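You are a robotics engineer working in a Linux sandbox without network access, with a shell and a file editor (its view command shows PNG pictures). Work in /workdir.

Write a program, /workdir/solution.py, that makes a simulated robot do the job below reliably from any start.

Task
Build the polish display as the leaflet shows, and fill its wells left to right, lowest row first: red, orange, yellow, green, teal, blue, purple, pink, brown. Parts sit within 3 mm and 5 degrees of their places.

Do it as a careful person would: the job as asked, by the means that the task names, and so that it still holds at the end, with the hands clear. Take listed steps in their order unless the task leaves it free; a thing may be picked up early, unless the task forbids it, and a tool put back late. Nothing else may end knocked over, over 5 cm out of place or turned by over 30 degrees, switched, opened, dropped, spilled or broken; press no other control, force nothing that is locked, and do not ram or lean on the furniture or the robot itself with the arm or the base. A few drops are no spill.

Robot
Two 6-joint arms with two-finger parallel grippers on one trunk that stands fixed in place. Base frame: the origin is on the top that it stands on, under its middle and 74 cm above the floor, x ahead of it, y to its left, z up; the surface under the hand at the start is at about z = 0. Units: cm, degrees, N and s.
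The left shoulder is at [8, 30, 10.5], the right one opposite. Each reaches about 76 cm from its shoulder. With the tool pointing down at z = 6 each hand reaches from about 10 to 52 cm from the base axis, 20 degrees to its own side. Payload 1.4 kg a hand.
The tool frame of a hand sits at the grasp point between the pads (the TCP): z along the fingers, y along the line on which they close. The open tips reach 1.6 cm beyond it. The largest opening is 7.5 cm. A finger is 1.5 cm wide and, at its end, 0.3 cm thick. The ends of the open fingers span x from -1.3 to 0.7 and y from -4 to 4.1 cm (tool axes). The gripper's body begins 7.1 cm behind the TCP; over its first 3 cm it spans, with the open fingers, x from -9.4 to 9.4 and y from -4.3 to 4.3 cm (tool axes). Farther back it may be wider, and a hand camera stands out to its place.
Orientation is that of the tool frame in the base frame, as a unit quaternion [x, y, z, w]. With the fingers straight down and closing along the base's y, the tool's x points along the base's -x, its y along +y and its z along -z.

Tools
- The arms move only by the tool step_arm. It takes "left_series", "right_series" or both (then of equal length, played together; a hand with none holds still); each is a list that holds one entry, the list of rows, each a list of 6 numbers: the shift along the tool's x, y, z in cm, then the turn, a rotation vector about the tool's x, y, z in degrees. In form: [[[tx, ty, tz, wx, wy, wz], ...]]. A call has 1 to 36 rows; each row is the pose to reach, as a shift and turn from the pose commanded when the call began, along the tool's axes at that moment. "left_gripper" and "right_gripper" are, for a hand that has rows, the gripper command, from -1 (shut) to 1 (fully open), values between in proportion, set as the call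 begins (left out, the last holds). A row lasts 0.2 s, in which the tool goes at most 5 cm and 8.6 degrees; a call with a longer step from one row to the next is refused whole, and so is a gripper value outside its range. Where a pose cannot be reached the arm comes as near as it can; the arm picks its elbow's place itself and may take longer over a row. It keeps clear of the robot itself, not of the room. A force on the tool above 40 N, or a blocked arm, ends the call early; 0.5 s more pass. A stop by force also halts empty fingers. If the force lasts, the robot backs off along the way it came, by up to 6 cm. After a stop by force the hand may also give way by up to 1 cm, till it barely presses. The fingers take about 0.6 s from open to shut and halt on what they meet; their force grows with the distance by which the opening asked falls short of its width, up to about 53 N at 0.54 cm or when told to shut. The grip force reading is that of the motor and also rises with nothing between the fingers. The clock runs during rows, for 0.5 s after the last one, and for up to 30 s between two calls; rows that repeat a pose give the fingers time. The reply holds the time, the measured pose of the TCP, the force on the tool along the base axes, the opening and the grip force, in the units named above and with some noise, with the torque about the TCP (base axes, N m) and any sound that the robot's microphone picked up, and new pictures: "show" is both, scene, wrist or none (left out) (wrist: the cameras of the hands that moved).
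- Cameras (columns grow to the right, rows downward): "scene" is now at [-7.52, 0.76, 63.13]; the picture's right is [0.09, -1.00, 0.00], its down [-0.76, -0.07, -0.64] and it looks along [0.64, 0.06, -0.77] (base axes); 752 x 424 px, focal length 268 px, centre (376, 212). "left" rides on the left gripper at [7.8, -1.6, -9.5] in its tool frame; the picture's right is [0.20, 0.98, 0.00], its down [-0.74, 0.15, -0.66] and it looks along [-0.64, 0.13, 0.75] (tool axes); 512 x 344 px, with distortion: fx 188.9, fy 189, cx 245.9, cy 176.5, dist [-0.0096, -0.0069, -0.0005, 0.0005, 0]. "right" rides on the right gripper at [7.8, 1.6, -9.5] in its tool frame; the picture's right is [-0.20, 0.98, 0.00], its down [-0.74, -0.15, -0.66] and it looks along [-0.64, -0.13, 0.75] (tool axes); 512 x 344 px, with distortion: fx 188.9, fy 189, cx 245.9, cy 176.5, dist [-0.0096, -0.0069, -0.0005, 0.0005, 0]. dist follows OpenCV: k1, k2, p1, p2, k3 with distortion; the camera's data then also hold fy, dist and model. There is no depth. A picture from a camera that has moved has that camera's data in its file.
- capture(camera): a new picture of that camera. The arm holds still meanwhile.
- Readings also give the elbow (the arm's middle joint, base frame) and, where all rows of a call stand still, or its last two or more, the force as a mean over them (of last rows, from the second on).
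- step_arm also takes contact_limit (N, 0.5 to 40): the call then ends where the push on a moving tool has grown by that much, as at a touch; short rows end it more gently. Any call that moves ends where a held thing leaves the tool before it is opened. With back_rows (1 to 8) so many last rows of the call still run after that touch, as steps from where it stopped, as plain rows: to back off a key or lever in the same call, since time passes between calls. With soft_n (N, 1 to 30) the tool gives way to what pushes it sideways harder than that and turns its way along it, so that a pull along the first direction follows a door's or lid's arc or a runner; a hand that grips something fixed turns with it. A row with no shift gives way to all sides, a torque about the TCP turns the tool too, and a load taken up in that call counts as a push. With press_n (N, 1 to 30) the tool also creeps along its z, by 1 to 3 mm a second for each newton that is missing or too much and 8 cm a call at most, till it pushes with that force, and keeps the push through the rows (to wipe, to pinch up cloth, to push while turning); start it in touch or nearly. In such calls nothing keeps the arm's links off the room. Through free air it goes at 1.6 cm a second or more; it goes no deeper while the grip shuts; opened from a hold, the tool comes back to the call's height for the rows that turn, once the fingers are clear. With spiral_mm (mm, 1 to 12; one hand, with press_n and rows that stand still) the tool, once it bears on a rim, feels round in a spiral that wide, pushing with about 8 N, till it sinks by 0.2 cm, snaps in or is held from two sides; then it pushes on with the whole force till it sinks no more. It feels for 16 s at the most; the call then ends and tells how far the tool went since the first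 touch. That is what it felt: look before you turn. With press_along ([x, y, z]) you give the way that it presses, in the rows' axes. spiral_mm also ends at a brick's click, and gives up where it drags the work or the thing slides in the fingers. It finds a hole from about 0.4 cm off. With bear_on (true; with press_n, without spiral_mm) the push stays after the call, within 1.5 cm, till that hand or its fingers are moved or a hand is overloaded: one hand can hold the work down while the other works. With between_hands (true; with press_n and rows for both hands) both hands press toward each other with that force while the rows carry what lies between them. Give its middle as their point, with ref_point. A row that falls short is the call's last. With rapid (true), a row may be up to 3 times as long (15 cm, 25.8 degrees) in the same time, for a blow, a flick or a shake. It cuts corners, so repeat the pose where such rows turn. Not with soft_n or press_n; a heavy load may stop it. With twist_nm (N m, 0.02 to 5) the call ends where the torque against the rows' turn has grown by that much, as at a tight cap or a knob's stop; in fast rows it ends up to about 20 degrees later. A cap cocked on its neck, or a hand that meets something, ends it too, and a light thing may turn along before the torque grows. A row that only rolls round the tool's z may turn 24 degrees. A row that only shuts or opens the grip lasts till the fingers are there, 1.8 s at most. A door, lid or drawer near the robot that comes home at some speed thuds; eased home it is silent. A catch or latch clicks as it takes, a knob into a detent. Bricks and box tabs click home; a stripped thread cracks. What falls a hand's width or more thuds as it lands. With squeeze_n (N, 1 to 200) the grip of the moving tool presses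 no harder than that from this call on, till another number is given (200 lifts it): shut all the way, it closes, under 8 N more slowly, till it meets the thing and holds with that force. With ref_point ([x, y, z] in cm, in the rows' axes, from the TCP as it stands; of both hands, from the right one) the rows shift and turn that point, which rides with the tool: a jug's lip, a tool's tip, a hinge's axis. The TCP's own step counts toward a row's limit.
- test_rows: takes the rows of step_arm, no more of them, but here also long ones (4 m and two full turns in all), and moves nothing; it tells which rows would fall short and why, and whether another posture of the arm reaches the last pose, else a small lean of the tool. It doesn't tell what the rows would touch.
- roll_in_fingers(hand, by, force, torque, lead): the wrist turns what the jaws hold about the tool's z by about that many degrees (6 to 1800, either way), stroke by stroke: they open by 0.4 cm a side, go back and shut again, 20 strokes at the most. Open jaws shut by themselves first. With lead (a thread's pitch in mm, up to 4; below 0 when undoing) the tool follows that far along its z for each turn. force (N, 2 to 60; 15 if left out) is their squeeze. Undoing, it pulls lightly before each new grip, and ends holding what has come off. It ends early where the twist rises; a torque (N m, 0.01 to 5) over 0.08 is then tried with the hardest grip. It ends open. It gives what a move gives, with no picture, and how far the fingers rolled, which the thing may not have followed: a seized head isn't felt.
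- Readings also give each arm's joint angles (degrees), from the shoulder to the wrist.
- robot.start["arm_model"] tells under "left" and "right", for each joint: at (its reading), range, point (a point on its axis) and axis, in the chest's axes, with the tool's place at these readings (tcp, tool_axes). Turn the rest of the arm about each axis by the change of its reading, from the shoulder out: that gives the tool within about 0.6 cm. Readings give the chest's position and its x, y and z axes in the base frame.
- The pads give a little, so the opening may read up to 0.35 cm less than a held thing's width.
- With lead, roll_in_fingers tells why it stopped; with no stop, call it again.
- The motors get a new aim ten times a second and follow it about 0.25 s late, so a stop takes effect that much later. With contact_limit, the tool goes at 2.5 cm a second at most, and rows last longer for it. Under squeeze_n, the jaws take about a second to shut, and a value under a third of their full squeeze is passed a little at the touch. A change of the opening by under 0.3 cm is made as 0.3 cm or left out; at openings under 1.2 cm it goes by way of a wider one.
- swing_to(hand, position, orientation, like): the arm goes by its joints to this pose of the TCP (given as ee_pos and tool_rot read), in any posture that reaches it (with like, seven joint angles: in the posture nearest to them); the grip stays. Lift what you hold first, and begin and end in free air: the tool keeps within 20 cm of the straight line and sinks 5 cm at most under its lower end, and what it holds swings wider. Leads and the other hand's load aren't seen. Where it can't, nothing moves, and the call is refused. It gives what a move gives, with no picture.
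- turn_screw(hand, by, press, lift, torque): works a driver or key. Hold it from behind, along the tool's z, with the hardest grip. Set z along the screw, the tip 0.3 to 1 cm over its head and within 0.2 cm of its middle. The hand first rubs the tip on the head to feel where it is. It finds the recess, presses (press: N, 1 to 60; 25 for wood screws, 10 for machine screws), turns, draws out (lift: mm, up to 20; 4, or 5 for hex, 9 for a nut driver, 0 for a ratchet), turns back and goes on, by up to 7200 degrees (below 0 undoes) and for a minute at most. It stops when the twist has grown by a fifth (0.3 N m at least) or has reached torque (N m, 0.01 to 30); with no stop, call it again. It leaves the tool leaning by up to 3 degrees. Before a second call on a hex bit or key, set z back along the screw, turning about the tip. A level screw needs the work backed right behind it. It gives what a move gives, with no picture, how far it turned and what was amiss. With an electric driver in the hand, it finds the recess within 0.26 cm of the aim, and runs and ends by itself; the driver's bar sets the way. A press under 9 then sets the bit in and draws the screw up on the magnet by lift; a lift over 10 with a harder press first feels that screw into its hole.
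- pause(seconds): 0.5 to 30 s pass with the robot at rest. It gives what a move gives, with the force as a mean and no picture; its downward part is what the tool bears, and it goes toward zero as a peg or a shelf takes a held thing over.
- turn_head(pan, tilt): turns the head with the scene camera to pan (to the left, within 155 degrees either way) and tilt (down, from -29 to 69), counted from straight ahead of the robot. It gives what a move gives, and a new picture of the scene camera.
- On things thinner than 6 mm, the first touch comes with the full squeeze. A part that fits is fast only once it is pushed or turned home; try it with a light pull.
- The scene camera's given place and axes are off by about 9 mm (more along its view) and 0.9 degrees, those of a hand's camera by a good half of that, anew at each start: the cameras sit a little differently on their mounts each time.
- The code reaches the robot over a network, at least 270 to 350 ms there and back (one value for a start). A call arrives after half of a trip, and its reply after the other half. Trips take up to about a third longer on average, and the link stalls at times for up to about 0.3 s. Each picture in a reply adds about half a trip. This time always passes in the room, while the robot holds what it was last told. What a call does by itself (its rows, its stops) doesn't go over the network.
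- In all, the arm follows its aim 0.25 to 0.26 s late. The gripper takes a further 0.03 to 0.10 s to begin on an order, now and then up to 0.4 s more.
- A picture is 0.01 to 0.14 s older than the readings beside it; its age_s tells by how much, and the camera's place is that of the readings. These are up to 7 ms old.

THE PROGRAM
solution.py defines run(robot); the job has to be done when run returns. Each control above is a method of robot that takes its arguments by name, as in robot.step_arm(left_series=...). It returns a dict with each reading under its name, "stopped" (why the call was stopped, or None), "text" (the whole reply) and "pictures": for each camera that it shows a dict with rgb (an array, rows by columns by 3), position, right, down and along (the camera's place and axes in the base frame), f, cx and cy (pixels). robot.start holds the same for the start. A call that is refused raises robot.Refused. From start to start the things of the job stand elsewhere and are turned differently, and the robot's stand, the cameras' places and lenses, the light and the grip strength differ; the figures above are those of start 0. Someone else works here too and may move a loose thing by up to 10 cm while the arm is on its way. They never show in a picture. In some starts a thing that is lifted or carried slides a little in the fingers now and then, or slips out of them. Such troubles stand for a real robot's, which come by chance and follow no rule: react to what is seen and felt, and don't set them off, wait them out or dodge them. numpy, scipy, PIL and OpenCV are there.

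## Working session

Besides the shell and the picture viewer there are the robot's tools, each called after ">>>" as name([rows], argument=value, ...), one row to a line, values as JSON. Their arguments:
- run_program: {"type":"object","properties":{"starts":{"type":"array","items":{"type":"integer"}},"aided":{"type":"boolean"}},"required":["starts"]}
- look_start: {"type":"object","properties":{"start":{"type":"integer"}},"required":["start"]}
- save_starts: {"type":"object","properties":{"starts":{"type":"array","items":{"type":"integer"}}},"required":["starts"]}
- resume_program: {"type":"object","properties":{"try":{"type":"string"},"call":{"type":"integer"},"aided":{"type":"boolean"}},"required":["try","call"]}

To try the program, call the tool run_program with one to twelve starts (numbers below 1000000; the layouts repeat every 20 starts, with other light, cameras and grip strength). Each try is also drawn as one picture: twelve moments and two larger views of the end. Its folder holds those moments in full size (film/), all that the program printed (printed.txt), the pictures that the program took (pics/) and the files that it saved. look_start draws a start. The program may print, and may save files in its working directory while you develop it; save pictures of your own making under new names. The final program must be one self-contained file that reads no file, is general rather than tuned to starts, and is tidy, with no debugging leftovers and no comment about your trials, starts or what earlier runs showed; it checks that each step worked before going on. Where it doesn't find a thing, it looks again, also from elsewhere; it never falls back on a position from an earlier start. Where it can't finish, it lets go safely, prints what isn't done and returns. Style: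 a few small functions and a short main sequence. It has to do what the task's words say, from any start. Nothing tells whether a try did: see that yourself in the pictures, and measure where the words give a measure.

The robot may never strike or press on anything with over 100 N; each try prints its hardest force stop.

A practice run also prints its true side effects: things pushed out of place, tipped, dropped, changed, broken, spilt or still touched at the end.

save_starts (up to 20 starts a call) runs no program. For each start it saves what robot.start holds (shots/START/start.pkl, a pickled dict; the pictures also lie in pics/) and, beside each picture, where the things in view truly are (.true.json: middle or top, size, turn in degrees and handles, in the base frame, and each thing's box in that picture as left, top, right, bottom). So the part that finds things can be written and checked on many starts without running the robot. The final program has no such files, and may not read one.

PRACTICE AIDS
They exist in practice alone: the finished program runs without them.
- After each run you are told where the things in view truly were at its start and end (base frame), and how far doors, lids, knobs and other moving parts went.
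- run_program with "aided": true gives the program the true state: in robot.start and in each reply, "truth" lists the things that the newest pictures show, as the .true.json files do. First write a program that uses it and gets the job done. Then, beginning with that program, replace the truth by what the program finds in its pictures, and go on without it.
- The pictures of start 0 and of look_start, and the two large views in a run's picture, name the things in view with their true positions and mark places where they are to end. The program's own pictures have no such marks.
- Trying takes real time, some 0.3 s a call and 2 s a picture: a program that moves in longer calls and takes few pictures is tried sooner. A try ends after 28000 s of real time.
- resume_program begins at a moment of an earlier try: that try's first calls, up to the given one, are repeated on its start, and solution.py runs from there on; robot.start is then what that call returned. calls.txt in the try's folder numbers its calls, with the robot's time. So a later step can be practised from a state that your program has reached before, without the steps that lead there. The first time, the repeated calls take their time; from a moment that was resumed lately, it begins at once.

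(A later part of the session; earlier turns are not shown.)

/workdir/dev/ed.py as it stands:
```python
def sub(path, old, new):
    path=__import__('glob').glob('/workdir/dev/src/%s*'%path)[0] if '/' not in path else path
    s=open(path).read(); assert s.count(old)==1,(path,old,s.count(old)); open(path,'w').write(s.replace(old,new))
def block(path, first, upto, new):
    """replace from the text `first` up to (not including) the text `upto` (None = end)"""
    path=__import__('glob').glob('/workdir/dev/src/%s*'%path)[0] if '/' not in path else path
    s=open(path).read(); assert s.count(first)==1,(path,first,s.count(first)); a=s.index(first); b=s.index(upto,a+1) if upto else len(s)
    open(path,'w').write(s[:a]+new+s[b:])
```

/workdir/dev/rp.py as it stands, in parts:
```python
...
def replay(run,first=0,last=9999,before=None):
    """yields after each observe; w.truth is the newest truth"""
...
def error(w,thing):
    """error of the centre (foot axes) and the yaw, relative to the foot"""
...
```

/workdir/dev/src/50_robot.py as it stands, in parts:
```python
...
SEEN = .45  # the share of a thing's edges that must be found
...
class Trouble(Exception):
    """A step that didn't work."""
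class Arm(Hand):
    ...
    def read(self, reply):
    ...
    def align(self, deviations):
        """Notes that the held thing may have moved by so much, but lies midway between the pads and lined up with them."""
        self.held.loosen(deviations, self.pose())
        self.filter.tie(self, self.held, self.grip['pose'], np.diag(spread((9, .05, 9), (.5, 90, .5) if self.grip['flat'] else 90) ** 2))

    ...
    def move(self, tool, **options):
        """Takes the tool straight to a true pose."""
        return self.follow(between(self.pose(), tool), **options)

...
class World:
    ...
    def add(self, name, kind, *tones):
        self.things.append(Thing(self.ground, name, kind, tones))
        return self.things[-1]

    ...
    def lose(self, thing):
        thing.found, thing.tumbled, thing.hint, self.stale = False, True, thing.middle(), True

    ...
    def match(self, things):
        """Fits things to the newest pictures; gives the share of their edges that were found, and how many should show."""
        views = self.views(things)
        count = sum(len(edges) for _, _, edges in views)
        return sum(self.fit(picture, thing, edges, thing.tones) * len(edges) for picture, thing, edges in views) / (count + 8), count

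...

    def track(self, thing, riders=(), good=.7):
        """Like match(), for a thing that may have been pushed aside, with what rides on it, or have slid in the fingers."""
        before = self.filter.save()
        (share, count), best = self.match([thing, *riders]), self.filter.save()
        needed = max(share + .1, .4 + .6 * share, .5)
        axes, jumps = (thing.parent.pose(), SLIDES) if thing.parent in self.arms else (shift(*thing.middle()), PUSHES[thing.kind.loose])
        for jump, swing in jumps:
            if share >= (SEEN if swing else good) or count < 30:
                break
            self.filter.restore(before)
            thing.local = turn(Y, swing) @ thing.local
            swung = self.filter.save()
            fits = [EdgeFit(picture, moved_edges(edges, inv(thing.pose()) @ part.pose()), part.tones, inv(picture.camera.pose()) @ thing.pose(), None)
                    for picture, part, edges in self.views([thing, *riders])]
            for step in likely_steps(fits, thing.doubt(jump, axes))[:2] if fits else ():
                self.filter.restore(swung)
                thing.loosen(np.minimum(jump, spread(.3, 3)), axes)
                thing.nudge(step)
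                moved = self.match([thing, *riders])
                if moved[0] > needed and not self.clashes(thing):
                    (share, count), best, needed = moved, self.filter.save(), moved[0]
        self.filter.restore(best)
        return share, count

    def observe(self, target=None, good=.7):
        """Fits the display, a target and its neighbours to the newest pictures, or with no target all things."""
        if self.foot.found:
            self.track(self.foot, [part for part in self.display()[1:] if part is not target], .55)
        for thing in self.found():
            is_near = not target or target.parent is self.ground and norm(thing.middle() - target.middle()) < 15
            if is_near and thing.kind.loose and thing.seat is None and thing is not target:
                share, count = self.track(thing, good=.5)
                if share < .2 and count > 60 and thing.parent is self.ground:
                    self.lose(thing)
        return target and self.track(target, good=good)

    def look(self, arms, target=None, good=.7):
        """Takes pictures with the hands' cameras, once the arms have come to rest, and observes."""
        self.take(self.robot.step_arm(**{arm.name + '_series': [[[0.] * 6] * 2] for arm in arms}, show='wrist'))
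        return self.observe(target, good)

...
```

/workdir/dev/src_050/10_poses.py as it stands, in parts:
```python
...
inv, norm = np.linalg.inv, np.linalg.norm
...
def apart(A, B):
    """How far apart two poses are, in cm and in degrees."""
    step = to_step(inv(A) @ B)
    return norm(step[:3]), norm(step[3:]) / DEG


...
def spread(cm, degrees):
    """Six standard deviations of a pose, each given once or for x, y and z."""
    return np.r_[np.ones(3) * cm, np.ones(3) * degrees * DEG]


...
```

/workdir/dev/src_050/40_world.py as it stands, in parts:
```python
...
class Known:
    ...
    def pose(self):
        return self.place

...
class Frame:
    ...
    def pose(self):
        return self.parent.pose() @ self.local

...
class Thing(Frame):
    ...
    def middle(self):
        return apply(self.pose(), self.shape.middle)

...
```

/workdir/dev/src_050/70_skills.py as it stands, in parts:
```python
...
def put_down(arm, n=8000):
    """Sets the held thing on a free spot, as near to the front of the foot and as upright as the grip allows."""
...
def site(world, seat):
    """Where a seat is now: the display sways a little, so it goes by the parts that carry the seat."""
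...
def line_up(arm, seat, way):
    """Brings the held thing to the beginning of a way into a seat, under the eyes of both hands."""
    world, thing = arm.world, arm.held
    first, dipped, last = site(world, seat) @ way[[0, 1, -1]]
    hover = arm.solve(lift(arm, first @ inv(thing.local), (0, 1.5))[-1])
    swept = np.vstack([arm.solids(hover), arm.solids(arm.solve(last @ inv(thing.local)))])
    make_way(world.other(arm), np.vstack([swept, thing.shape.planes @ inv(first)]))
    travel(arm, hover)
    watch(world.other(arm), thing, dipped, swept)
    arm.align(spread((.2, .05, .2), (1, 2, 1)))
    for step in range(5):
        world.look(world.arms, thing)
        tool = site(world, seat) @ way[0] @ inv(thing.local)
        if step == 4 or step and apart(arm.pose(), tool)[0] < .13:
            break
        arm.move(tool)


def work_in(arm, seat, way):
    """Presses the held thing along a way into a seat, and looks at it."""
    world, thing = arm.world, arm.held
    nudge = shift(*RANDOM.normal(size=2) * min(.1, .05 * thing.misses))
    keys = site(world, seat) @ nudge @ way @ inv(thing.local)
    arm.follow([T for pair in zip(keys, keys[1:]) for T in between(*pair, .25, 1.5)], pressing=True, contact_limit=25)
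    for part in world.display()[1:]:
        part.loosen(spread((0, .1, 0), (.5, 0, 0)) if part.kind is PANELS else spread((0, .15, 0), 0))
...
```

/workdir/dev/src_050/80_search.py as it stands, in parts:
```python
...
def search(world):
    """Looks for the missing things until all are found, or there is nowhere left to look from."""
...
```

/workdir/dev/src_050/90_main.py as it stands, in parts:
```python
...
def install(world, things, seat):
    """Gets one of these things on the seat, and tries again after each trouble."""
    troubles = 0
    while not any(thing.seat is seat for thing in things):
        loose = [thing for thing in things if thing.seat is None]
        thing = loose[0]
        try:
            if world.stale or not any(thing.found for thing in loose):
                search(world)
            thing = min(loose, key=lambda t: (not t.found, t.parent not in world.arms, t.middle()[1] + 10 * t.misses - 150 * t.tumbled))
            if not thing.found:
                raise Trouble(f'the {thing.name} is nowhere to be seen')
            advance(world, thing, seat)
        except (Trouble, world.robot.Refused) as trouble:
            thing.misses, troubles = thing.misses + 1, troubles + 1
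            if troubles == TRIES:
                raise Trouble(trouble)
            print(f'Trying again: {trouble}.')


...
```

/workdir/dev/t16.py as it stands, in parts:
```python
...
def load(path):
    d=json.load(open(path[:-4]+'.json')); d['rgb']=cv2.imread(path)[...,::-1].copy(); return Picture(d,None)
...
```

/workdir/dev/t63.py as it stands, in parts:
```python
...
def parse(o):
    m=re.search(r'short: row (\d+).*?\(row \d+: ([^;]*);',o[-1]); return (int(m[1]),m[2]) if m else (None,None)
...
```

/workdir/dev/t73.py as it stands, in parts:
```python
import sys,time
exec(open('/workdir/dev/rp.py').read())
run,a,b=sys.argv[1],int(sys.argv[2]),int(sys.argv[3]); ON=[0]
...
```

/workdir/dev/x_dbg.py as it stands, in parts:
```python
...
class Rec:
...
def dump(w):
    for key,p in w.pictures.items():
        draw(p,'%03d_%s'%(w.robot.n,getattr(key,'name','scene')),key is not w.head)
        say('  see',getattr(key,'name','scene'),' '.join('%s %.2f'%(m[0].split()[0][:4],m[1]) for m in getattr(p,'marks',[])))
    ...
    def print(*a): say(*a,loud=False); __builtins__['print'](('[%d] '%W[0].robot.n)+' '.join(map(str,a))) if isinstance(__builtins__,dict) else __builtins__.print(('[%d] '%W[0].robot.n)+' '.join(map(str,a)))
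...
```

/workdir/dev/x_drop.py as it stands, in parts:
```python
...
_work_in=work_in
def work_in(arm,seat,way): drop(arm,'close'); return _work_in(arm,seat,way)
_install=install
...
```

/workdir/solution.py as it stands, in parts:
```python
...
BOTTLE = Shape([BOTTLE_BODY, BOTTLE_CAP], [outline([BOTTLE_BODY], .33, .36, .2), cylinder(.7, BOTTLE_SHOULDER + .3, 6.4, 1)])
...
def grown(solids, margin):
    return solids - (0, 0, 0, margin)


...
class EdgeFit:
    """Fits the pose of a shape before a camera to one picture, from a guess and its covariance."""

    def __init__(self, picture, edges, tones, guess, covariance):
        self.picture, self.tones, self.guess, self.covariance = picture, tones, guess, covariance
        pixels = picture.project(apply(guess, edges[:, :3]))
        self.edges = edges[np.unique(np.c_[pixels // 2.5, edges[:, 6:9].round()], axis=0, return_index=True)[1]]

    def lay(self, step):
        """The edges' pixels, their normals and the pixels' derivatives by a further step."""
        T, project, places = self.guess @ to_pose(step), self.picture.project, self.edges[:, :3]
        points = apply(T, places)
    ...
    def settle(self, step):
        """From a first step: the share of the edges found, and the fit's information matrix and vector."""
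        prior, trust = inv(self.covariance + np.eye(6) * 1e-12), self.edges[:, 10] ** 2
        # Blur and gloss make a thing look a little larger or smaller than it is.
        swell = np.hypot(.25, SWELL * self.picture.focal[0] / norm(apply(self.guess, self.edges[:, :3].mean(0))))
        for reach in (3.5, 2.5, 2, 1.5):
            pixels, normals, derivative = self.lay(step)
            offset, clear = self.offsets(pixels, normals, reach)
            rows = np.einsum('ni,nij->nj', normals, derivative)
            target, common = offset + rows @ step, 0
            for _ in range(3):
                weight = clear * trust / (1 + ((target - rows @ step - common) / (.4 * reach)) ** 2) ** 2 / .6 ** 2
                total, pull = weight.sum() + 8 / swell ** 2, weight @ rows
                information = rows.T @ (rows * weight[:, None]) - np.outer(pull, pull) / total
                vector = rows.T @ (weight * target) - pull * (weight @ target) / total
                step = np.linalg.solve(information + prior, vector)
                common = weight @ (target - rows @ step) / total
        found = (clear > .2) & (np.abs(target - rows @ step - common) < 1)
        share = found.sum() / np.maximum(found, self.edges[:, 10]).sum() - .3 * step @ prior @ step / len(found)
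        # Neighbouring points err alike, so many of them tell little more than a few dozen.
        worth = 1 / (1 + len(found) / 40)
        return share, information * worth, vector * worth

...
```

```bash
cd /workdir; for r in runs/039* runs/040* runs/041* runs/048* runs/050*; do echo "$r: $(grep 'Trying again' $r/log.txt | sed 's/Trying again: //; s/ bottle//' | tr '\n' ' ' | cut -c1-420)"; done; cat > dev/t74.py <<'E'
import re,glob
n=0
for f in sorted(glob.glob('runs/0[45]*/log.txt')+glob.glob('runs/039*/log.txt')):
    cur=None
    for l in open(f):
        m=re.match(r'\[(\d+)\] close_in (.*)',l)
        if m: cur=[];name=m[2];k=m[1];continue
        if cur is not None:
            m=re.search(r'target .*?\[\s*(-?[\d.]+)\s+([\d.]+)\s*\]',l)
            if m: cur.append((float(m[1]),float(m[2])))
            if 'close_in' in l:
                n+=1
                if cur and cur[-1][1]<45: print(f[5:-8],k,name,[int(c[1]) for c in cur],l.strip()[6:70])
                cur=None
print(n)
E
python3 dev/t74.py
```

```text
runs/039_start13: [218] the red did not go in. [263] that grip no longer fits the yellow. [416] that grip cannot bring the purple to its seat. 
runs/039_start14: [150] the rail slipped out of the fingers. [151] the left arm was stopped on its way. 
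runs/039_start16: [295] that grip no longer fits the green. [334] that grip no longer fits the teal. 
runs/039_start18: 
runs/040_start20: [328] the purple is not where it was. [379] the pink is not where it was. 
runs/040_start21: [208] the red did not go in. 
runs/040_start23: 
runs/040_start25: [90] the fingers met something at the shelf. [268] that grip cannot bring the yellow to its seat. [365] the right arm was stopped on its way. 
runs/041_start26: [34] no free way for the right arm. [35] no free way for the right arm. [36] no free way for the right arm. [37] no free way for the right arm. [38] no free way for the right arm. [39] no free way for the right arm. [40] no free way for the right arm. 
runs/041_start30: [442] the header slipped out of the fingers. [487] the header did not go in. [498] the header did not go in. [509] the header did not go in. [520] the header did not go in. [533] the header did not go in. [544] the header did not go in. 
runs/041_start31: [118] the shelf slipped out of the fingers. 
runs/041_start32: 
runs/048_start26: [128] the shelf slipped out of the fingers. [407] no grip fits the brown. [407] no grip fits the brown. [407] no grip fits the brown. [407] no grip fits the brown. [407] no grip fits the brown. [407] no grip fits the brown. [407] no grip fits the brown. 
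runs/048_start50: [373] the fingers met something at the purple. 
runs/048_start55: [291] the green is nowhere to be seen. [320] the green is nowhere to be seen. [351] the green is nowhere to be seen. [380] the green is nowhere to be seen. [411] the green is nowhere to be seen. [441] the green is nowhere to be seen. [474] the green is nowhere to be seen. 
runs/048_start57: 
runs/050_start55: 
runs/050_start59: 
runs/050_start66: [48] the side panel did not go in. [369] the blue did not go in. [383] the blue did not go in. [400] the blue does not sit right. [461] the fingers missed the purple. [471] that grip no longer fits the purple. 
runs/050_start86: 
039_start13 395 right purple bottle c1.4/30@(-0.0,0.4,5.5) [50, 51, 50, 41, 44]   -> close_in w 1.39 err [ 0.31  0.09 -0.02  0.08  0.89 -0.14] T
039_start16 190 right red bottle 2.6/30@(-0.0,0.6,3.4) [57, 45, 26]   -> close_in w 2.48 err [ 0.06  0.03  0.05 -0.    0.15 -0.03] T
039_start18 185 right red bottle 2.6/135@(-1.1,0.0,0.4) [65, 71, 41]   -> close_in w 2.50 err [-0.17 -0.02  0.12  0.32  0.11 -0.24] T
040_start20 165 right red bottle c1.4/30@(0.0,-0.4,5.5) [66, 56, 44]   -> close_in w 1.39 err [ 0.12 -0.04 -0.08 -0.08  0.01 -0.39] T
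040_start20 243 right green bottle 2.6/30@(0.6,0.0,3.4) [89, 73, 20]   -> close_in w 2.49 err [-0.05 -0.02 -0.03  0.03  0.22  0.23] T
040_start21 219 left orange bottle 2.6/45@(0.8,0.0,3.2) [47, 40, 35, 35, 37]   -> close_in w 2.50 err [-0.06 -0.   -0.04 -0.08 -0.15 -0.23] T
040_start23 263 right green bottle c1.4/30@(0.0,-0.4,5.5) [50, 50, 41]   -> close_in w 1.38 err [-0.02 -0.06  0.06  0.05 -0.11  0.29] T
040_start25 199 right red bottle 2.6/30@(-0.0,0.6,3.4) [60, 52, 42, 39]   -> close_in w 2.50 err [-0.08  0.04  0.06  0.1   0.28  0.45] T
040_start25 390 right purple bottle c1.4/45@(-0.1,-0.1,5.1) [47, 21, 0]   -> close_in w 1.34 err [ 0.08  0.06 -0.    0.02  0.04  0.12] T
041_start30 204 left orange bottle 2.6/30@(0.6,0.0,3.4) [69, 54, 42]   -> close_in w 2.48 err [-0.    0.02  0.03  0.34  0.11 -0.21] T
041_start30 339 right purple bottle c1.4/30@(-0.4,0.0,5.5) [50, 51, 41, 42, 41]   -> close_in w 1.38 err [ 0.08  0.01  0.   -0.07  0.69 -0.07] T
041_start31 172 right red bottle 2.6/30@(-0.6,0.0,3.4) [67, 54, 46, 40]   -> close_in w 2.51 err [ 0.   -0.04 -0.03  0.05 -0.12  0.23] T
041_start31 198 left orange bottle 2.6/45@(-0.0,0.8,3.2) [45, 36, 21]   -> close_in w 2.50 err [-0.01  0.01 -0.05  0.13  0.02  0.12] T
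041_start32 207 right red bottle 2.6/30@(-0.0,0.6,3.4) [59, 45, 23, 24]   -> close_in w 2.50 err [ 0.05 -0.12  0.07  0.    0.16 -0.2 ] T
042_start26 90 right shelf 4.2/45@(-0.0,0.8,1.6) [218, 137, 34, 40, 40]   -> close_in w 4.17 err [-0.02 -0.08  0.02 -0.14 -0.11  0.04] T
042_start26 180 right shelf 4.2/135@(0.0,-0.8,0.0) [103, 78, 39]   -> close_in w 4.13 err [ 0.    0.07 -0.   -0.05 -0.08 -0.31] T
042_start35 122 right shelf 4.2/45@(-0.0,0.8,1.6) [218, 143, 40]   -> close_in w 4.14 err [-0.03 -0.15 -0.03  0.52 -0.29 -0.52] T
043_start26 260 left orange bottle 2.6/45@(-1.1,0.0,3.5) [43, 0, 0]   -> close_in w 2.48 err [ 0.04 -0.04  0.02  0.14 -0.34  0.11] T
043_start26 477 right pink bottle 2.6/150@(-0.6,0.0,0.5) [40, 40, 40]   -> close_in w 2.52 err [-0.08 -0.08  0.09  0.39 -0.07  0.15] T
043_start30 124 right shelf 1.6/90@(-0.7,0.7,0.8) [0, 0, 35]   -> close_in w 1.51 err [ 0.04 -0.05  0.04 -0.26 -0.28 -0.89] T
043_start30 260 left orange bottle 2.6/30@(0.6,0.0,3.4) [65, 54, 41]   -> close_in w 2.48 err [-0.07  0.06 -0.1   0.36 -0.36  0.05] T
043_start30 438 left purple bottle 6.4/90@(-0.3,1.0,3.2) [45, 29, 0]   -> close_in w 6.31 err [-0.1   0.05  0.03 -0.02 -0.31 -0.23] T
043_start35 356 right green bottle 2.6/30@(0.6,0.0,3.4) [58, 50, 39]   -> close_in w 2.52 err [ 0.05  0.02  0.05 -0.03  0.23  0.3 ] T
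043_start35 430 right purple bottle c1.4/45@(0.1,-0.1,5.1) [56, 36, 15]   -> close_in w 1.37 err [-0.01 -0.02  0.03 -0.1  -0.36  0.35] T
043_start35 459 left purple bottle 2.6/45@(0.5,0.0,2.9) [77, 61, 36, 39, 38]   -> close_in w 2.52 err [-0.06  0.09  0.06 -0.38 -0.3  -0.17] T
047_start46 29 right brown bottle c1.4/30@(0.3,-0.3,5.5) [22, 23, 0]  -> close_in w 1.34 err [ 0.12 -0.05  0.03  0.06  0.45  0.02] T[
047_start6 20 right brown bottle c1.4/30@(0.3,-0.3,5.5) [23, 18, 0]  -> close_in w 1.36 err [ 0.15 -0.01 -0.05 -0.15  0.51  0.08] T[
048_start26 182 right red bottle 2.6/30@(0.0,-0.6,3.4) [57, 44, 24, 24]   -> close_in w 2.52 err [ 0.05 -0.05  0.09  0.23  0.26  0.15] T
048_start50 222 left orange bottle 2.6/30@(0.6,0.0,3.4) [68, 54, 41, 41, 41]   -> close_in w 2.51 err [ 0.12  0.06  0.04 -0.04 -0.12 -0.11] T
049_start106 19 right brown bottle c1.4/15@(-0.1,0.1,5.6) [40, 39, 35, 29]  -> close_in w 1.35 err [-0.05  0.05 -0.07  0.07 -0.13  0.49] T[
049_start126 30 right brown bottle c1.4/30@(0.0,-0.1,5.1) [34, 28, 24, 24, 25]  !! close_in the fingers met something at the brown bottle
049_start126 41 right brown bottle c1.4/15@(0.1,-0.1,5.6) [0, 17, 24, 20, 19]  -> close_in w 1.37 err [ 0.18  0.04 -0.27 -0.15  0.66 -0.18] T[
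049_start146 19 right brown bottle c1.4/15@(-0.1,0.1,5.6) [0, 21, 26, 26, 27]  -> close_in w 1.36 err [-0.06 -0.04 -0.44  0.29 -0.34 -2.01] T[
049_start26 14 right brown bottle c1.4/15@(-0.1,0.1,5.6) [44, 24, 31, 29]  -> close_in w 1.36 err [-0.08 -0.03 -0.03 -0.07 -0.08  0.11] T[
049_start66 25 right brown bottle c1.4/15@(0.1,-0.1,5.6) [25, 24, 28, 28, 28]  !! close_in the fingers met something at the brown bottle
049_start66 38 right brown bottle c1.4/15@(0.1,-0.1,5.6) [22, 23, 33, 34, 34]  !! close_in the fingers met something at the brown bottle
049_start66 49 right brown bottle c1.4/15@(0.1,-0.1,5.6) [0, 24, 29, 29, 29]  !! close_in the fingers met something at the brown bottle
049_start66 60 right brown bottle c1.4/15@(0.1,-0.1,5.6) [22, 22, 35, 35, 35]  !! close_in the fingers met something at the brown bottle
049_start66 82 right brown bottle c1.4/15@(0.0,-0.0,5.1) [0, 22, 34, 34, 34]  !! close_in the fingers met something at the brown bottle
049_start86 29 right brown bottle c1.4/15@(-0.0,0.0,5.1) [42, 23, 34, 34, 34]  !! close_in the fingers met something at the brown bottle
049_start86 40 right brown bottle c1.4/15@(-0.0,0.0,5.1) [24, 22, 34, 34, 34]  !! close_in the fingers met something at the brown bottle
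049_start86 51 right brown bottle c1.4/15@(-0.0,0.0,5.1) [28, 24, 34, 34, 34]  !! close_in the fingers met something at the brown bottle
049_start86 62 right brown bottle c1.4/15@(-0.1,0.1,5.6) [23, 22, 34, 34, 34]  !! close_in the fingers met something at the brown bottle
049_start86 73 right brown bottle c1.4/30@(-0.3,0.3,5.5) [32, 35, 24]  -> close_in w 1.36 err [ 0.07 -0.05 -0.13 -0.33  0.21 -0.18] T[
050_start55 259 right green bottle 2.6/30@(-0.0,0.6,3.4) [57, 51, 38]   -> close_in w 2.48 err [-0.05 -0.   -0.05  0.11 -0.23  0.25] T
050_start59 171 right red bottle c1.4/45@(0.5,-0.0,5.4) [40, 27, 18]   -> close_in w 1.39 err [-0.1   0.    0.02 -0.12 -0.23  0.14] T
050_start66 200 right red bottle 2.6/30@(-0.6,0.0,3.4) [57, 44, 26]   -> close_in w 2.50 err [ 0.08 -0.03 -0.06 -0.06 -0.14  0.25] T
050_start66 445 left purple bottle 2.6/45@(0.0,-0.8,3.2) [20, 0, 0, 0, 0]   !! close_in the fingers missed the purple bottle
050_start66 527 right brown bottle c1.4/30@(-0.3,0.3,5.5) [36, 35, 31, 32, 32]   -> close_in w 1.38 err [ 0.22 -0.05 -0.    0.17  0.81 -0.14] T
050_start86 182 right red bottle 2.6/30@(0.0,-0.6,3.4) [58, 43, 18]   -> close_in w 2.49 err [ 0.02 -0.01 -0.08 -0.07 -0.05  0.32] T
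050_start86 401 right brown bottle c1.4/30@(0.3,-0.3,5.5) [35, 34, 29]   -> close_in w 1.36 err [ 0.05  0.02  0.01  0.31 -0.03 -0.27] T
515
```

```bash
cd /workdir; cat dev/lib.py | head -20; cat > dev/t75.py <<'E'
import sys,time,os
exec(open('/workdir/dev/rp.py').read())
tag=sys.argv[1]
if tag=='B':
    s=open('/workdir/dev/src/50_robot.py').read(); a=s.index('    def track('); b=s.index('    def observe(')
    import textwrap; exec(textwrap.dedent(s[a:b]).replace('max(share + .1, .4 + .6 * share, .5)','max(share + .15, .5)')); World.track=track
out=[]
for run in sys.argv[2:]:
  try:
    for w,n,t,r in replay(run):
        if t is None: continue
        e=error(w,t)
        if e is not None:
            held=t.parent in w.arms
            out.append((run,n,t.name,held,norm(t.middle()-w.foot.middle()-(0,0,10))<14,r,e,apart(t.local,inv(t.parent.grip['pose'])) if held else None))
  except Exception as ex: print(run,'ERR',repr(ex)[:80])
  pickle.dump(out,open('/tmp/reg_%s.pkl'%tag,'wb'))
E
R="039_start13 039_start14 039_start16 039_start18 040_start20 040_start21 040_start23 040_start25 041_start31 041_start32 048_start26 048_start50 048_start57 050_start55 050_start59 050_start66 050_start86"
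export OMP_NUM_THREADS=1 OPENBLAS_NUM_THREADS=1; (python3 dev/t75.py A $R & python3 dev/t75.py B $R; wait)
```

```text
import glob,pickle,json,sys,os,time
for _f in sorted(glob.glob('/workdir/dev/src/*.py')): exec(compile(open(_f).read(),_f,'exec'))
np.set_printoptions(precision=2,suppress=True,linewidth=170)
def start(s): return pickle.load(open(f'/workdir/shots/{s}/start.pkl','rb'))
def truth(s):
    T={}
    for c in ['scene','left','right']:
        for t in json.load(open(f'/workdir/shots/{s}/pics/000_{c}.true.json'))['things']: T[(t['name'],tuple(t['centre']))]=t
    return list(T.values())
def canvas(rgb,k=3,gamma=.7): return cv2.resize((255*(np.clip(rgb[...,::-1],0,255)/255.)**gamma).astype(np.uint8),None,fx=k,fy=k,interpolation=cv2.INTER_CUBIC)
def dots(im,px,k=3,col=(0,0,255),r=1):
    for p in px: cv2.circle(im,tuple(int(round(v*16)) for v in (p+.5)*k-.5),int(r*16),col,-1,cv2.LINE_AA,4)
def cam_pose(p): return pose(Rotation.from_matrix(np.c_[p['right'],p['down'],p['along']]).as_matrix(),p['position'])
def tool_pose(r,side): return pose(Rotation.from_quat(r[side+'_tool_rot']).as_matrix(),r[side+'_ee_pos'])
def grid(ims,cols,out='/workdir/pics/a.png'):
    h=max(i.shape[0] for i in ims); w=max(i.shape[1] for i in ims)
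    ims=[cv2.copyMakeBorder(i,0,h-i.shape[0],0,w-i.shape[1],0) for i in ims]
    while len(ims)%cols: ims.append(ims[0]*0)
    cv2.imwrite(out,np.vstack([np.hstack(ims[i:i+cols]) for i in range(0,len(ims),cols)]))
Still running in the background as job /tmp/bash_jobs.1000/5634effc1c72 (pid 20456).
```

```bash
cd /workdir; tail -n +20 /tmp/bash_jobs.1000/5634effc1c72/stdout; cat /tmp/bash_jobs.1000/5634effc1c72/stderr | tail -3; cat > dev/t76.py <<'E'
import pickle,numpy as np,sys
np.set_printoptions(precision=2,suppress=True,linewidth=170)
for tag in sys.argv[1:]:
    O=pickle.load(open('/tmp/reg_%s.pkl'%tag,'rb'))
    near=[o for o in O if o[3] and o[4]]
    bad=[o for o in near if np.linalg.norm(o[6][:3])>.4 or abs(o[6][4])>6]
    far=[o for o in O if not o[3] and not o[4]]
    print(tag,len(near),'bad',len(bad),'ground',len(far),'bad',sum(np.linalg.norm(o[6][:3])>.8 for o in far),'median',np.median([np.linalg.norm(o[6][:3]) for o in near]).round(3))
    seen=set()
    for o in bad:
        if (o[0],o[2]) not in seen: print('  ',o[0][4:],o[1],o[2][:6],np.round(o[5],2),o[6],np.round(o[7],1),sum(b[0]==o[0] and b[2]==o[2] for b in bad)); seen.add((o[0],o[2]))
    print(' slides',sorted({(o[0][9:],o[2][:4]):(o[0][9:],o[2][:4],int(o[7][1])) for o in near if o[7][1]>8}.values()))
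E
python3 dev/t76.py A B
```

```text
A 1085 bad 11 ground 946 bad 14 median 0.105
   start14 35 side p [  0.76 287.  ] [ 0.05  0.4  -0.07 -0.27 -0.33] [0.2 0.7] 3
   start55 318 blue b [  0.42 113.  ] [ 0.11  0.05 -0.52 -0.78 -3.92] [0.7 7.3] 4
   start66 329 teal b [  0.3 108. ] [ 0.6   0.2   0.97 -0.94 -9.83] [0.2 0.2] 1
   start66 515 pink b [  0.67 110.  ] [-0.14  0.05  0.18  0.96 -6.86] [0.2 1.5] 3
 slides [('25', 'red ', 9), ('55', 'blue', 8), ('55', 'oran', 16), ('66', 'blue', 32), ('66', 'teal', 26)]
B 1085 bad 9 ground 946 bad 23 median 0.106
   start14 35 side p [  0.75 281.  ] [ 0.05  0.4  -0.07 -0.26 -0.31] [0.2 0.7] 3
   start32 353 teal b [ 0.55 75.  ] [-0.09 -0.06 -0.47 -2.04 -1.46] [0.4 2.3] 1
   start32 370 blue b [  0.54 107.  ] [-0.14  0.69  0.06  1.62  4.13] [1.  5.6] 1
   start66 515 pink b [  0.67 110.  ] [-0.14  0.06  0.17  0.96 -6.9 ] [0.2 1.4] 3
   start66 547 brown  [ 0.6 79. ] [ 0.3   0.25 -0.16  0.77  0.44] [0.4 3.9] 1
 slides [('25', 'red ', 12), ('55', 'oran', 16), ('66', 'blue', 32), ('66', 'teal', 26)]
```

```bash
cd /workdir; python3 - <<'E'
exec(open('/workdir/dev/ed.py').read())
block('70',"    arm.align(spread((.2, .05, .2), (1, 2, 1)))\n","def work_in",'''    arm.align(spread((.2, .05, .2), (1, 2, 1)))
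    gripped, seen = thing.local, False
    for step in range(5):
        seen |= world.look(world.arms, thing)[0] > SEEN
        if apart(gripped, thing.local)[1] > 10:
            raise Trouble(f'the {thing.name} slid in the fingers')
        tool = site(world, seat) @ way[0] @ inv(thing.local)
        if seen and (step == 4 or step and apart(arm.pose(), tool)[0] < .13):
            return
        arm.move(tool)
    put_down(arm)
    world.lose(thing)
    raise Trouble(f'the {thing.name} was not in the fingers as expected')


''')
E
grep -n "SWELL\|shape is BOTTLE" dev/src/*; cat dev/x_drop.py; cat /tmp/cfg.py
```

```text
dev/src/30_vision.py:124:    shows[shows] = ~hidden(eye, place[shows] + .03 * out[shows], grown(shape.planes, -.05 - .2 * (shape is BOTTLE)))
dev/src/30_vision.py:128:SWELL = .04
dev/src/30_vision.py:175:        swell = np.hypot(.25, SWELL * self.picture.focal[0] / norm(apply(self.guess, self.edges[:, :3].mean(0))))
# ---- dev only: lets things fall on purpose, to practise the recovery.  needs CHANCE={kind:p}, MODES
DR=np.random.default_rng(); PLAN={}
def mode_of(t):
    if t not in PLAN: PLAN[t]=DR.choice(list(MODES),p=np.array(list(MODES.values()))/sum(MODES.values())) if DR.random()<CHANCE.get(t.kind,0) else None
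    return PLAN[t]
def drop(arm,mode):
    t=arm.held
    if not t or mode_of(t)!=mode: return
    PLAN[t]=None; say('DROP',mode,t.name,apply(inv(arm.world.foot.pose()),t.middle()).round(1),'low %.1f'%t.lowest(),loud=True)
    arm.world.robot.step_arm(**{arm.name+'_series':[[[0.]*6]*4],arm.name+'_gripper':min(1,2*(arm.opening+1.6)/7.5-1)}); arm.set_opening(0)
_pick=pick
def pick(thing,arm,grip):
    _pick(thing,arm,grip); drop(arm,'lift')
    if mode_of(thing)=='air':
        w=arm.world; n=10000; T=shift(*DR.uniform((16,-25,8),(42,35,20),(n,3)).T); T[:,:3,:3]=Rotation.random(n).as_matrix(); T=T[T[:,2,2]<-.4]; q=arm.solve(T); q=q[arm.joint_room(q)>8]
        q=q[room_at(arm,q,obstacles(arm),arm.opening,load_of(arm))>2.9]; low=apply(arm.frames(q)[6]@thing.local,thing.shape.balls[:,:3])[...,2].min(1); q=q[low<10]
        if len(q): travel(arm,q[0]); drop(arm,'air')
_watch=watch
def watch(arm,thing,place,keep): drop(arm.world.other(arm),'hover'); _watch(arm,thing,place,keep)
_work_in=work_in
def work_in(arm,seat,way): drop(arm,'close'); return _work_in(arm,seat,way)
_install=install
def install(world,things,seat):
    try: _install(world,things,seat)
    except Trouble as e:
        print('FAILED',things[0].name,e)
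        if things[0].kind in (PANELS,SHELVES): raise
        things[0].found=True
CHANCE={SHELVES:.35,RAILS:1,HEADERS:1,BOTTLES:.45}; MODES=dict(lift=1,air=3,hover=4,close=1)
```

```bash
cd /workdir; python3 - <<'E'
exec(open('/workdir/dev/ed.py').read())
sub('30',"grown(shape.planes, -.05 - .2 * (shape is BOTTLE)))","grown(shape.planes, -.05 - min(radius.max(), .2)))")
sub('30',"SWELL = .04\n\n\n","")
sub('30','''from a guess and its covariance."""
''','''from a guess and its covariance."""
    SWELL = .04  # by so much blur and gloss make a thing look larger or smaller than it is
''')
sub('30',"        # Blur and gloss make a thing look a little larger or smaller than it is.\n","")
sub('30',"np.hypot(.25, SWELL *","np.hypot(.25, self.SWELL *")
E
cat > dev/build.sh <<'E'
#!/bin/bash
# build.sh [extra files] -> solution.py
cd /workdir; python3 - dev/src/*.py "$@" <<'P'
import sys,ast
s='\n\n\n'.join(open(f).read().strip('\n') for f in sys.argv[1:])+'\n'; ast.parse(s); open('solution.py','w').write(s)
P
E
cat dev/fake.py; cat dev/all.sh; cat dev/t69.py
```

```text
# offline kinematic stand-in: python3 dev/fake.py layouts...
exec(open('/workdir/dev/lib.py').read())
import traceback
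def tpose(t,shape):
    if shape is BOTTLE and t['tilt']>45:
        return shift(*t['centre'])@turn(Z,t['yaw']+RANDOM.choice([0,90,180,270]))@turn(Y,90)@shift(z=-3.2)
    return shift(*t['centre'])@turn(Z,t['yaw']+90)@shift(z=-t['size'][2]/2)
LY=0
class Fake:
    Refused=KeyboardInterrupt
    def __init__(s,n):
        s.start=start(n); s.T={a:tool_pose(s.start,a) for a in ('left','right')}; s.w={'left':7.5,'right':7.5}; s.calls=0; s.rows=0; s.gw=0; s.pics=0
    def step_arm(s,**k):
        s.calls+=1
        for a in s.T:
            if a+'_series' in k:
                rows=np.array(k[a+'_series'][0]); assert 0<len(rows)<=36,len(rows); s.rows+=len(rows); s.pics+='show' in k
                P=[np.eye(4)]+[to_pose(r*spread(1,1)) for r in rows]
                for A,B in zip(P,P[1:]): g=apart(A,B); assert g[0]<=5 and g[1]<=8.6,g
                s.T[a]=s.T[a]@P[-1]
            if a+'_gripper' in k: s.w[a]=3.75*(k[a+'_gripper']+1) or s.gw
        r={'pictures':{},'stopped':None}
        for a in s.T: r.update({a+'_ee_pos':s.T[a][:3,3],a+'_tool_rot':Rotation.from_matrix(s.T[a][:3,:3]).as_quat(),a+'_width':s.w[a]})
        return r
def survey(w):
    T=truth(w.n); used=[]
    key={'foot':'foot','side panel':'panel','shelf':'shelf','rail':'rail','header':'header'}
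    for th in w.things:
        if th.kind is LEAFLETS: continue
        c=[t for t in T if key.get(th.name,th.name.split()[0]+' gel') in t['name'] and t not in used]
        if c: used.append(c[0]); P=tpose(c[0],th.shape)
        elif th.name=='header':
            p=min((t for t in w.things if t.kind is PANELS),key=lambda t:t.local[1,3]); P=p.local@shift(0,-5,-.1)@turn(Z,90)
        elif th.name=='side panel': P=w.things[2].local@shift(y=5.4)
        elif th.name=='rail':
            p=min((t for t in w.things if t.kind is PANELS),key=lambda t:t.local[1,3]); P=p.local@shift(0,-9.6,-.1)@turn(Z,90)
        else: print('missing',th.name); P=shift(20,-8-3*len(used)%9,0)
        th.reset(w.ground,P,spread(.01,.1)); th.found=True
    F=w.foot.pose(); L=w.things[0]; L.reset(w.ground,F@shift(25,-2,13.3)@turn(Y,-60),spread(0,0)); L.found=True
    for a in w.arms:
        a.move(shift(0,-2*a.side,6)@a.pose()@turn(Y,-20)); travel(a,REST[a.side])
def search(w): w.stale=False
World.observe=lambda s,t=None,g=0:(1,100)
_ci=close_in
def close_in(arm,thing,grip):
    arm.world.robot.gw=grip['width']; _ci(arm,thing,grip); G=grip['pose']
    LOG.append('%s%s%.1f/%d@%.0f'%(arm.name[0].upper(),'' if grip['flat'] else 'c',grip['width'],round(np.degrees(np.arccos(-G[2,2]))),G[1,3]))
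if __name__=='__main__':
  for n in map(int,sys.argv[1:]):
    t0=time.time(); rb=Fake(n); w=World(rb); w.n=n; steps=list_steps(w); out=[]
    try:
        survey(w)
        for things,seat in steps:
            LOG=[]; install(w,things,seat); out.append(things[0].name[:3]+':'+'>'.join(LOG))
    except Trouble as e: out.append('FAIL '+str(e))
    print(n,'%ds'%(time.time()-t0),rb.calls,'calls',rb.pics,'pics',' '.join(out),flush=True)
#!/bin/bash
export OMP_NUM_THREADS=1 OPENBLAS_NUM_THREADS=1; cd /workdir
(timeout 560 python3 dev/fake.py 0 2 4 6 8 10 12 14 16 18 > /tmp/f0.txt 2>&1 &  timeout 560 python3 dev/fake.py 1 3 5 7 9 11 13 15 17 19 > /tmp/f1.txt 2>&1; wait)
cat /tmp/f0.txt /tmp/f1.txt | uniq -c | sed 's/@-\?0//g; s/^ *1 //; s/Trying again: //' | cut -c1-330
# Monte Carlo: is there a grip after a thing was moved?
import sys
A=sys.argv[1:]; sys.argv=sys.argv[:1]
exec(open('/workdir/dev/why.py').read())
rng=np.random.default_rng(int(A[0])); FAILS=[]
import pickle
for n in map(int,A[1:]):
    rb=Fake(n); w=World(rb); w.n=n; steps=list_steps(w); survey(w); out=[]; cnt=0
    for things,seat in steps:
        t=min((t for t in things if t.seat is None),key=lambda t:t.middle()[1]); P=t.pose(); m=t.middle()
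        lying=t.kind is BOTTLES and P[2,2]<.5
        for k in range(0 if t.kind is PANELS else 5 if lying else 1):
            for _ in range(50):
                d=turn(Z,rng.uniform(0,360))[:3,0]*rng.uniform(3,8); T=shift(*d)@about(m,turn(Z,rng.uniform(-15,15)))@P
                S=np.vstack([w.solids([t],floor=-9)]+[a.solids()[9:11] for a in w.arms])
                if clearance([(t.shape,T[None])],S)[0]>.5: break
            else: continue
            t.reset(w.ground,T,spread(0,0)); cnt+=1; res='FAIL'
            for gp in (.7,.4):
                if plan_pick(w,t,seat,gp): res='' if gp==.7 else 'tight'; break
                b=find_blocker(w,t,seat,gp)
                if b and plan_pick(w,b,seat,gp): res='blocker'; break
            if res: out.append('%s %s%s(%.0f,%.0f)'%(res,t.name[:6],'L%d'%np.degrees(np.arctan2(T[1,2],T[0,2])) if lying else '',*t.middle()[:2]))
        t.seat=seat; t.reset(w.foot,seat,spread(0,0))
    print(n,cnt,'; '.join(out),flush=True)
```

```bash
cd /workdir; dev/build.sh dev/x_dbg.py
```

```text
(no output)
```

>>> run_program(starts=[66,101,102,103], aided=true)

```text
start 66: the program ran to its end; ended at 1602 s after 526 calls; force stops 0; side effects: none; picture: runs/051_start66/film.png
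truly, at the start (base frame, cm): marble display foot middle [31.2, 10.0, 0.9], turned -89.0 degrees; stepped side panel middle [27.3, 48.6, 11.0], turned -84.0 degrees; stepped side panel middle [27.9, 43.2, 11.0], turned -84.0 degrees; white display shelf middle [29.4, 28.1, 1.6], turned 6.0 degrees; square red gel bottle middle [30.5, -24.2, 4.0], turned -89.0 degrees; square orange gel bottle middle [25.4, -30.5, 4.0], turned -89.0 degrees; square yellow gel bottle middle [48.4, -17.7, 1.3], turned 39.0 degrees; white display shelf middle [29.0, -9.2, 1.6], turned -169.0 degrees; square green gel bottle middle [46.7, -33.5, 3.2], turned 37.0 degrees; square teal gel bottle middle [17.9, -16.8, 4.0], turned 8.0 degrees; square blue gel bottle middle [38.8, -30.1, 4.0], turned 58.0 degrees; white display shelf middle [30.4, -17.2, 1.6], turned 1.0 degrees; square purple gel bottle middle [30.6, -30.4, 4.0], turned -89.0 degrees; square pink gel bottle middle [25.3, -24.3, 4.0], turned -89.0 degrees; gold front rail middle [38.9, 34.5, 1.7], turned 0.0 degrees; pink header sign middle [28.4, 38.3, 2.6], turned 6.0 degrees
truly, at the end (base frame, cm): marble display foot middle [31.2, 10.0, 0.9], turned -89.0 degrees; stepped side panel middle [31.3, 1.2, 10.6], turned -89.0 degrees; stepped side panel middle [31.0, 18.8, 10.6], turned -89.0 degrees; white display shelf middle [36.3, 10.1, 11.8], turned -89.0 degrees; square red gel bottle middle [26.2, 15.1, 7.8], turned 1.0 degrees; square orange gel bottle middle [26.3, 9.9, 7.8], turned 2.0 degrees; square yellow gel bottle middle [26.3, 4.7, 7.8], turned 90.0 degrees; white display shelf middle [31.3, 10.0, 8.3], turned -89.0 degrees; square green gel bottle middle [31.2, 15.2, 11.3], turned 92.0 degrees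; square teal gel bottle middle [31.3, 10.0, 11.3], turned 92.0 degrees; square blue gel bottle middle [31.4, 4.8, 11.3], turned -178.0 degrees; white display shelf middle [26.3, 9.9, 4.8], turned 91.0 degrees; square purple gel bottle middle [36.2, 15.3, 14.8], turned 1.0 degrees; square pink gel bottle middle [36.3, 10.0, 14.8], turned 1.0 degrees; square brown gel bottle middle [36.3, 4.9, 14.8], turned 91.0 degrees; gold front rail middle [22.7, 9.8, 3.5], turned -89.0 degrees
[465] Trying again: the brown bottle did not go in.
[526] The display is built and filled.
[526] seated 16 misses 1 clock 1602.1 real 969 MB 446

start 101: the program ran to its end; ended at 1284 s after 439 calls; force stops 0; side effects: none; picture: runs/051_start101/film.png
truly, at the start (base frame, cm): marble display foot middle [37.9, 15.2, 0.9], turned -85.0 degrees; stepped side panel middle [36.7, 54.0, 11.0], turned -90.0 degrees; stepped side panel middle [36.6, 48.6, 11.0], turned -90.0 degrees; white display shelf middle [36.5, 33.4, 1.6], turned 0.0 degrees; square red gel bottle middle [55.1, -26.2, 1.3], turned 85.0 degrees; square orange gel bottle middle [32.1, -25.4, 4.0], turned -90.0 degrees; square yellow gel bottle middle [47.7, -19.2, 4.0], turned -90.0 degrees; white display shelf middle [36.4, -2.0, 1.6], turned 173.0 degrees; square green gel bottle middle [47.9, -32.3, 1.3], turned -159.0 degrees; square teal gel bottle middle [19.5, -11.0, 3.2], turned 6.0 degrees; square blue gel bottle middle [42.5, -19.2, 4.0], turned -90.0 degrees; white display shelf middle [37.3, -12.2, 1.6], turned 0.0 degrees; square purple gel bottle middle [37.3, -25.4, 4.0], turned -90.0 degrees; square pink gel bottle middle [32.1, -19.2, 4.0], turned -90.0 degrees; square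 brown gel bottle middle [14.3, -15.8, 3.2], turned -112.0 degrees; gold front rail middle [36.5, 39.0, 1.7], turned 0.0 degrees
truly, at the end (base frame, cm): marble display foot middle [37.9, 15.2, 0.9], turned -85.0 degrees; stepped side panel middle [38.7, 6.5, 10.6], turned -85.0 degrees; stepped side panel middle [37.1, 24.0, 10.6], turned -85.0 degrees; white display shelf middle [43.0, 15.7, 11.8], turned -85.0 degrees; square red gel bottle middle [32.5, 19.9, 7.8], turned -174.0 degrees; square orange gel bottle middle [33.0, 14.8, 7.8], turned 6.0 degrees; square yellow gel bottle middle [33.5, 9.6, 7.8], turned 6.0 degrees; white display shelf middle [38.0, 15.2, 8.3], turned 95.0 degrees; square green gel bottle middle [37.5, 20.4, 11.3], turned -84.0 degrees; square teal gel bottle middle [38.0, 15.2, 11.3], turned 96.0 degrees; square blue gel bottle middle [38.5, 10.1, 11.3], turned -84.0 degrees; white display shelf middle [33.0, 14.8, 4.8], turned 95.0 degrees; square purple gel bottle middle [42.5, 20.8, 14.8], turned 6.0 degrees; square pink gel bottle middle [43.0, 15.7, 14.8], turned 5.0 degrees; square brown gel bottle middle [43.5, 10.5, 14.8], turned 5.0 degrees; gold front rail middle [29.5, 14.4, 3.5], turned -85.0 degrees
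[439] The display is built and filled.
[439] seated 16 misses 0 clock 1284.3 real 735 MB 438

start 102: the program ran to its end; ended at 1351 s after 457 calls; force stops 0; side effects: none; picture: runs/051_start102/film.png
truly, at the start (base frame, cm): marble display foot middle [38.4, 5.7, 0.9], turned -88.0 degrees; stepped side panel middle [37.3, 44.0, 11.0], turned -90.0 degrees; stepped side panel middle [37.3, 38.6, 11.0], turned -90.0 degrees; white display shelf middle [39.4, 21.3, 1.6], turned 179.0 degrees; square red gel bottle middle [54.9, -40.5, 1.3], turned 143.0 degrees; square orange gel bottle middle [32.1, -35.4, 4.0], turned -90.0 degrees; square yellow gel bottle middle [50.0, -27.7, 4.0], turned -92.0 degrees; white display shelf middle [37.3, -15.0, 1.6], turned 0.0 degrees; square green gel bottle middle [42.5, -35.4, 4.0], turned -90.0 degrees; square teal gel bottle middle [18.1, -17.2, 3.2], turned -27.0 degrees; square blue gel bottle middle [42.5, -29.2, 4.0], turned -90.0 degrees; white display shelf middle [37.3, -22.2, 1.6], turned 0.0 degrees; square purple gel bottle middle [37.3, -35.4, 4.0], turned -90.0 degrees; square pink gel bottle middle [32.1, -29.2, 4.0], turned -90.0 degrees; square brown gel bottle middle [25.8, -41.0, 3.2], turned 58.0 degrees; gold front rail middle [37.3, 29.0, 1.7], turned 0.0 degrees
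truly, at the end (base frame, cm): marble display foot middle [38.4, 5.7, 0.9], turned -88.0 degrees; stepped side panel middle [38.7, -3.1, 10.6], turned -88.0 degrees; stepped side panel middle [38.1, 14.5, 10.6], turned -88.0 degrees; white display shelf middle [43.5, 5.9, 11.8], turned 92.0 degrees; square red gel bottle middle [33.3, 10.7, 7.8], turned 92.0 degrees; square orange gel bottle middle [33.5, 5.6, 7.8], turned 2.0 degrees; square yellow gel bottle middle [33.7, 0.3, 7.8], turned -88.0 degrees; white display shelf middle [38.5, 5.7, 8.3], turned 92.0 degrees; square green gel bottle middle [38.3, 10.9, 11.3], turned 4.0 degrees; square teal gel bottle middle [38.5, 5.7, 11.3], turned 3.0 degrees; square blue gel bottle middle [38.7, 0.5, 11.3], turned -88.0 degrees; white display shelf middle [33.5, 5.5, 4.8], turned 92.0 degrees; square purple gel bottle middle [43.3, 11.1, 14.8], turned 2.0 degrees; square pink gel bottle middle [43.5, 5.9, 14.8], turned -88.0 degrees; square brown gel bottle middle [43.7, 0.7, 14.8], turned 92.0 degrees; gold front rail middle [30.0, 5.4, 3.5], turned -88.0 degrees
[150] Trying again: that grip cannot bring the shelf to its seat.
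[457] The display is built and filled.
[457] seated 16 misses 1 clock 1351.2 real 768 MB 472

start 103: the program ran to its end; ended at 1337 s after 465 calls; force stops 1, the hardest at 48 N; side effects: none; picture: runs/051_start103/film.png
truly, at the start (base frame, cm): marble display foot middle [38.8, 16.1, 0.9], turned -96.0 degrees; stepped side panel middle [34.9, 54.0, 11.0], turned -91.0 degrees; stepped side panel middle [34.8, 48.6, 11.0], turned -91.0 degrees; white display shelf middle [34.6, 33.4, 1.6], turned -1.0 degrees; square red gel bottle middle [35.9, -15.2, 4.0], turned -86.0 degrees; square orange gel bottle middle [31.1, -21.7, 4.0], turned -86.0 degrees; square yellow gel bottle middle [51.7, -14.0, 3.2], turned 88.0 degrees; white display shelf middle [35.0, -1.0, 1.6], turned 4.0 degrees; square green gel bottle middle [45.0, -21.7, 4.0], turned 162.0 degrees; square teal gel bottle middle [24.8, -24.8, 4.0], turned -23.0 degrees; square blue gel bottle middle [41.1, -14.9, 4.0], turned -86.0 degrees; white display shelf middle [35.5, -8.2, 1.6], turned 4.0 degrees; square purple gel bottle middle [34.3, -28.4, 1.3], turned -14.0 degrees; square pink gel bottle middle [30.7, -15.5, 4.0], turned -86.0 degrees; square brown gel bottle middle [12.8, -9.8, 3.2], turned -11.0 degrees; gold front rail middle [34.7, 39.0, 1.7], turned -1.0 degrees
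truly, at the end (base frame, cm): marble display foot middle [38.8, 16.1, 0.9], turned -96.0 degrees; stepped side panel middle [37.9, 7.3, 10.6], turned -96.0 degrees; stepped side panel middle [39.7, 24.8, 10.6], turned -96.0 degrees; white display shelf middle [43.9, 15.5, 11.8], turned -96.0 degrees; square red gel bottle middle [34.5, 21.7, 7.8], turned -6.0 degrees; square orange gel bottle middle [34.0, 16.6, 7.8], turned -5.0 degrees; square yellow gel bottle middle [33.4, 11.4, 7.8], turned 175.0 degrees; white display shelf middle [38.9, 16.0, 8.3], turned -96.0 degrees; square green gel bottle middle [39.5, 21.2, 11.3], turned -95.0 degrees; square teal gel bottle middle [39.0, 16.0, 11.3], turned 84.0 degrees; square blue gel bottle middle [38.4, 10.9, 11.3], turned -5.0 degrees; white display shelf middle [34.0, 16.5, 4.8], turned 84.0 degrees; square purple gel bottle middle [44.5, 20.7, 14.8], turned 174.0 degrees; square pink gel bottle middle [43.9, 15.5, 14.8], turned -6.0 degrees; square brown gel bottle middle [43.4, 10.3, 14.8], turned 85.0 degrees; gold front rail middle [30.5, 16.9, 3.5], turned -96.0 degrees
[465] The display is built and filled.
[465] seated 16 misses 0 clock 1337.0 real 771 MB 430
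```

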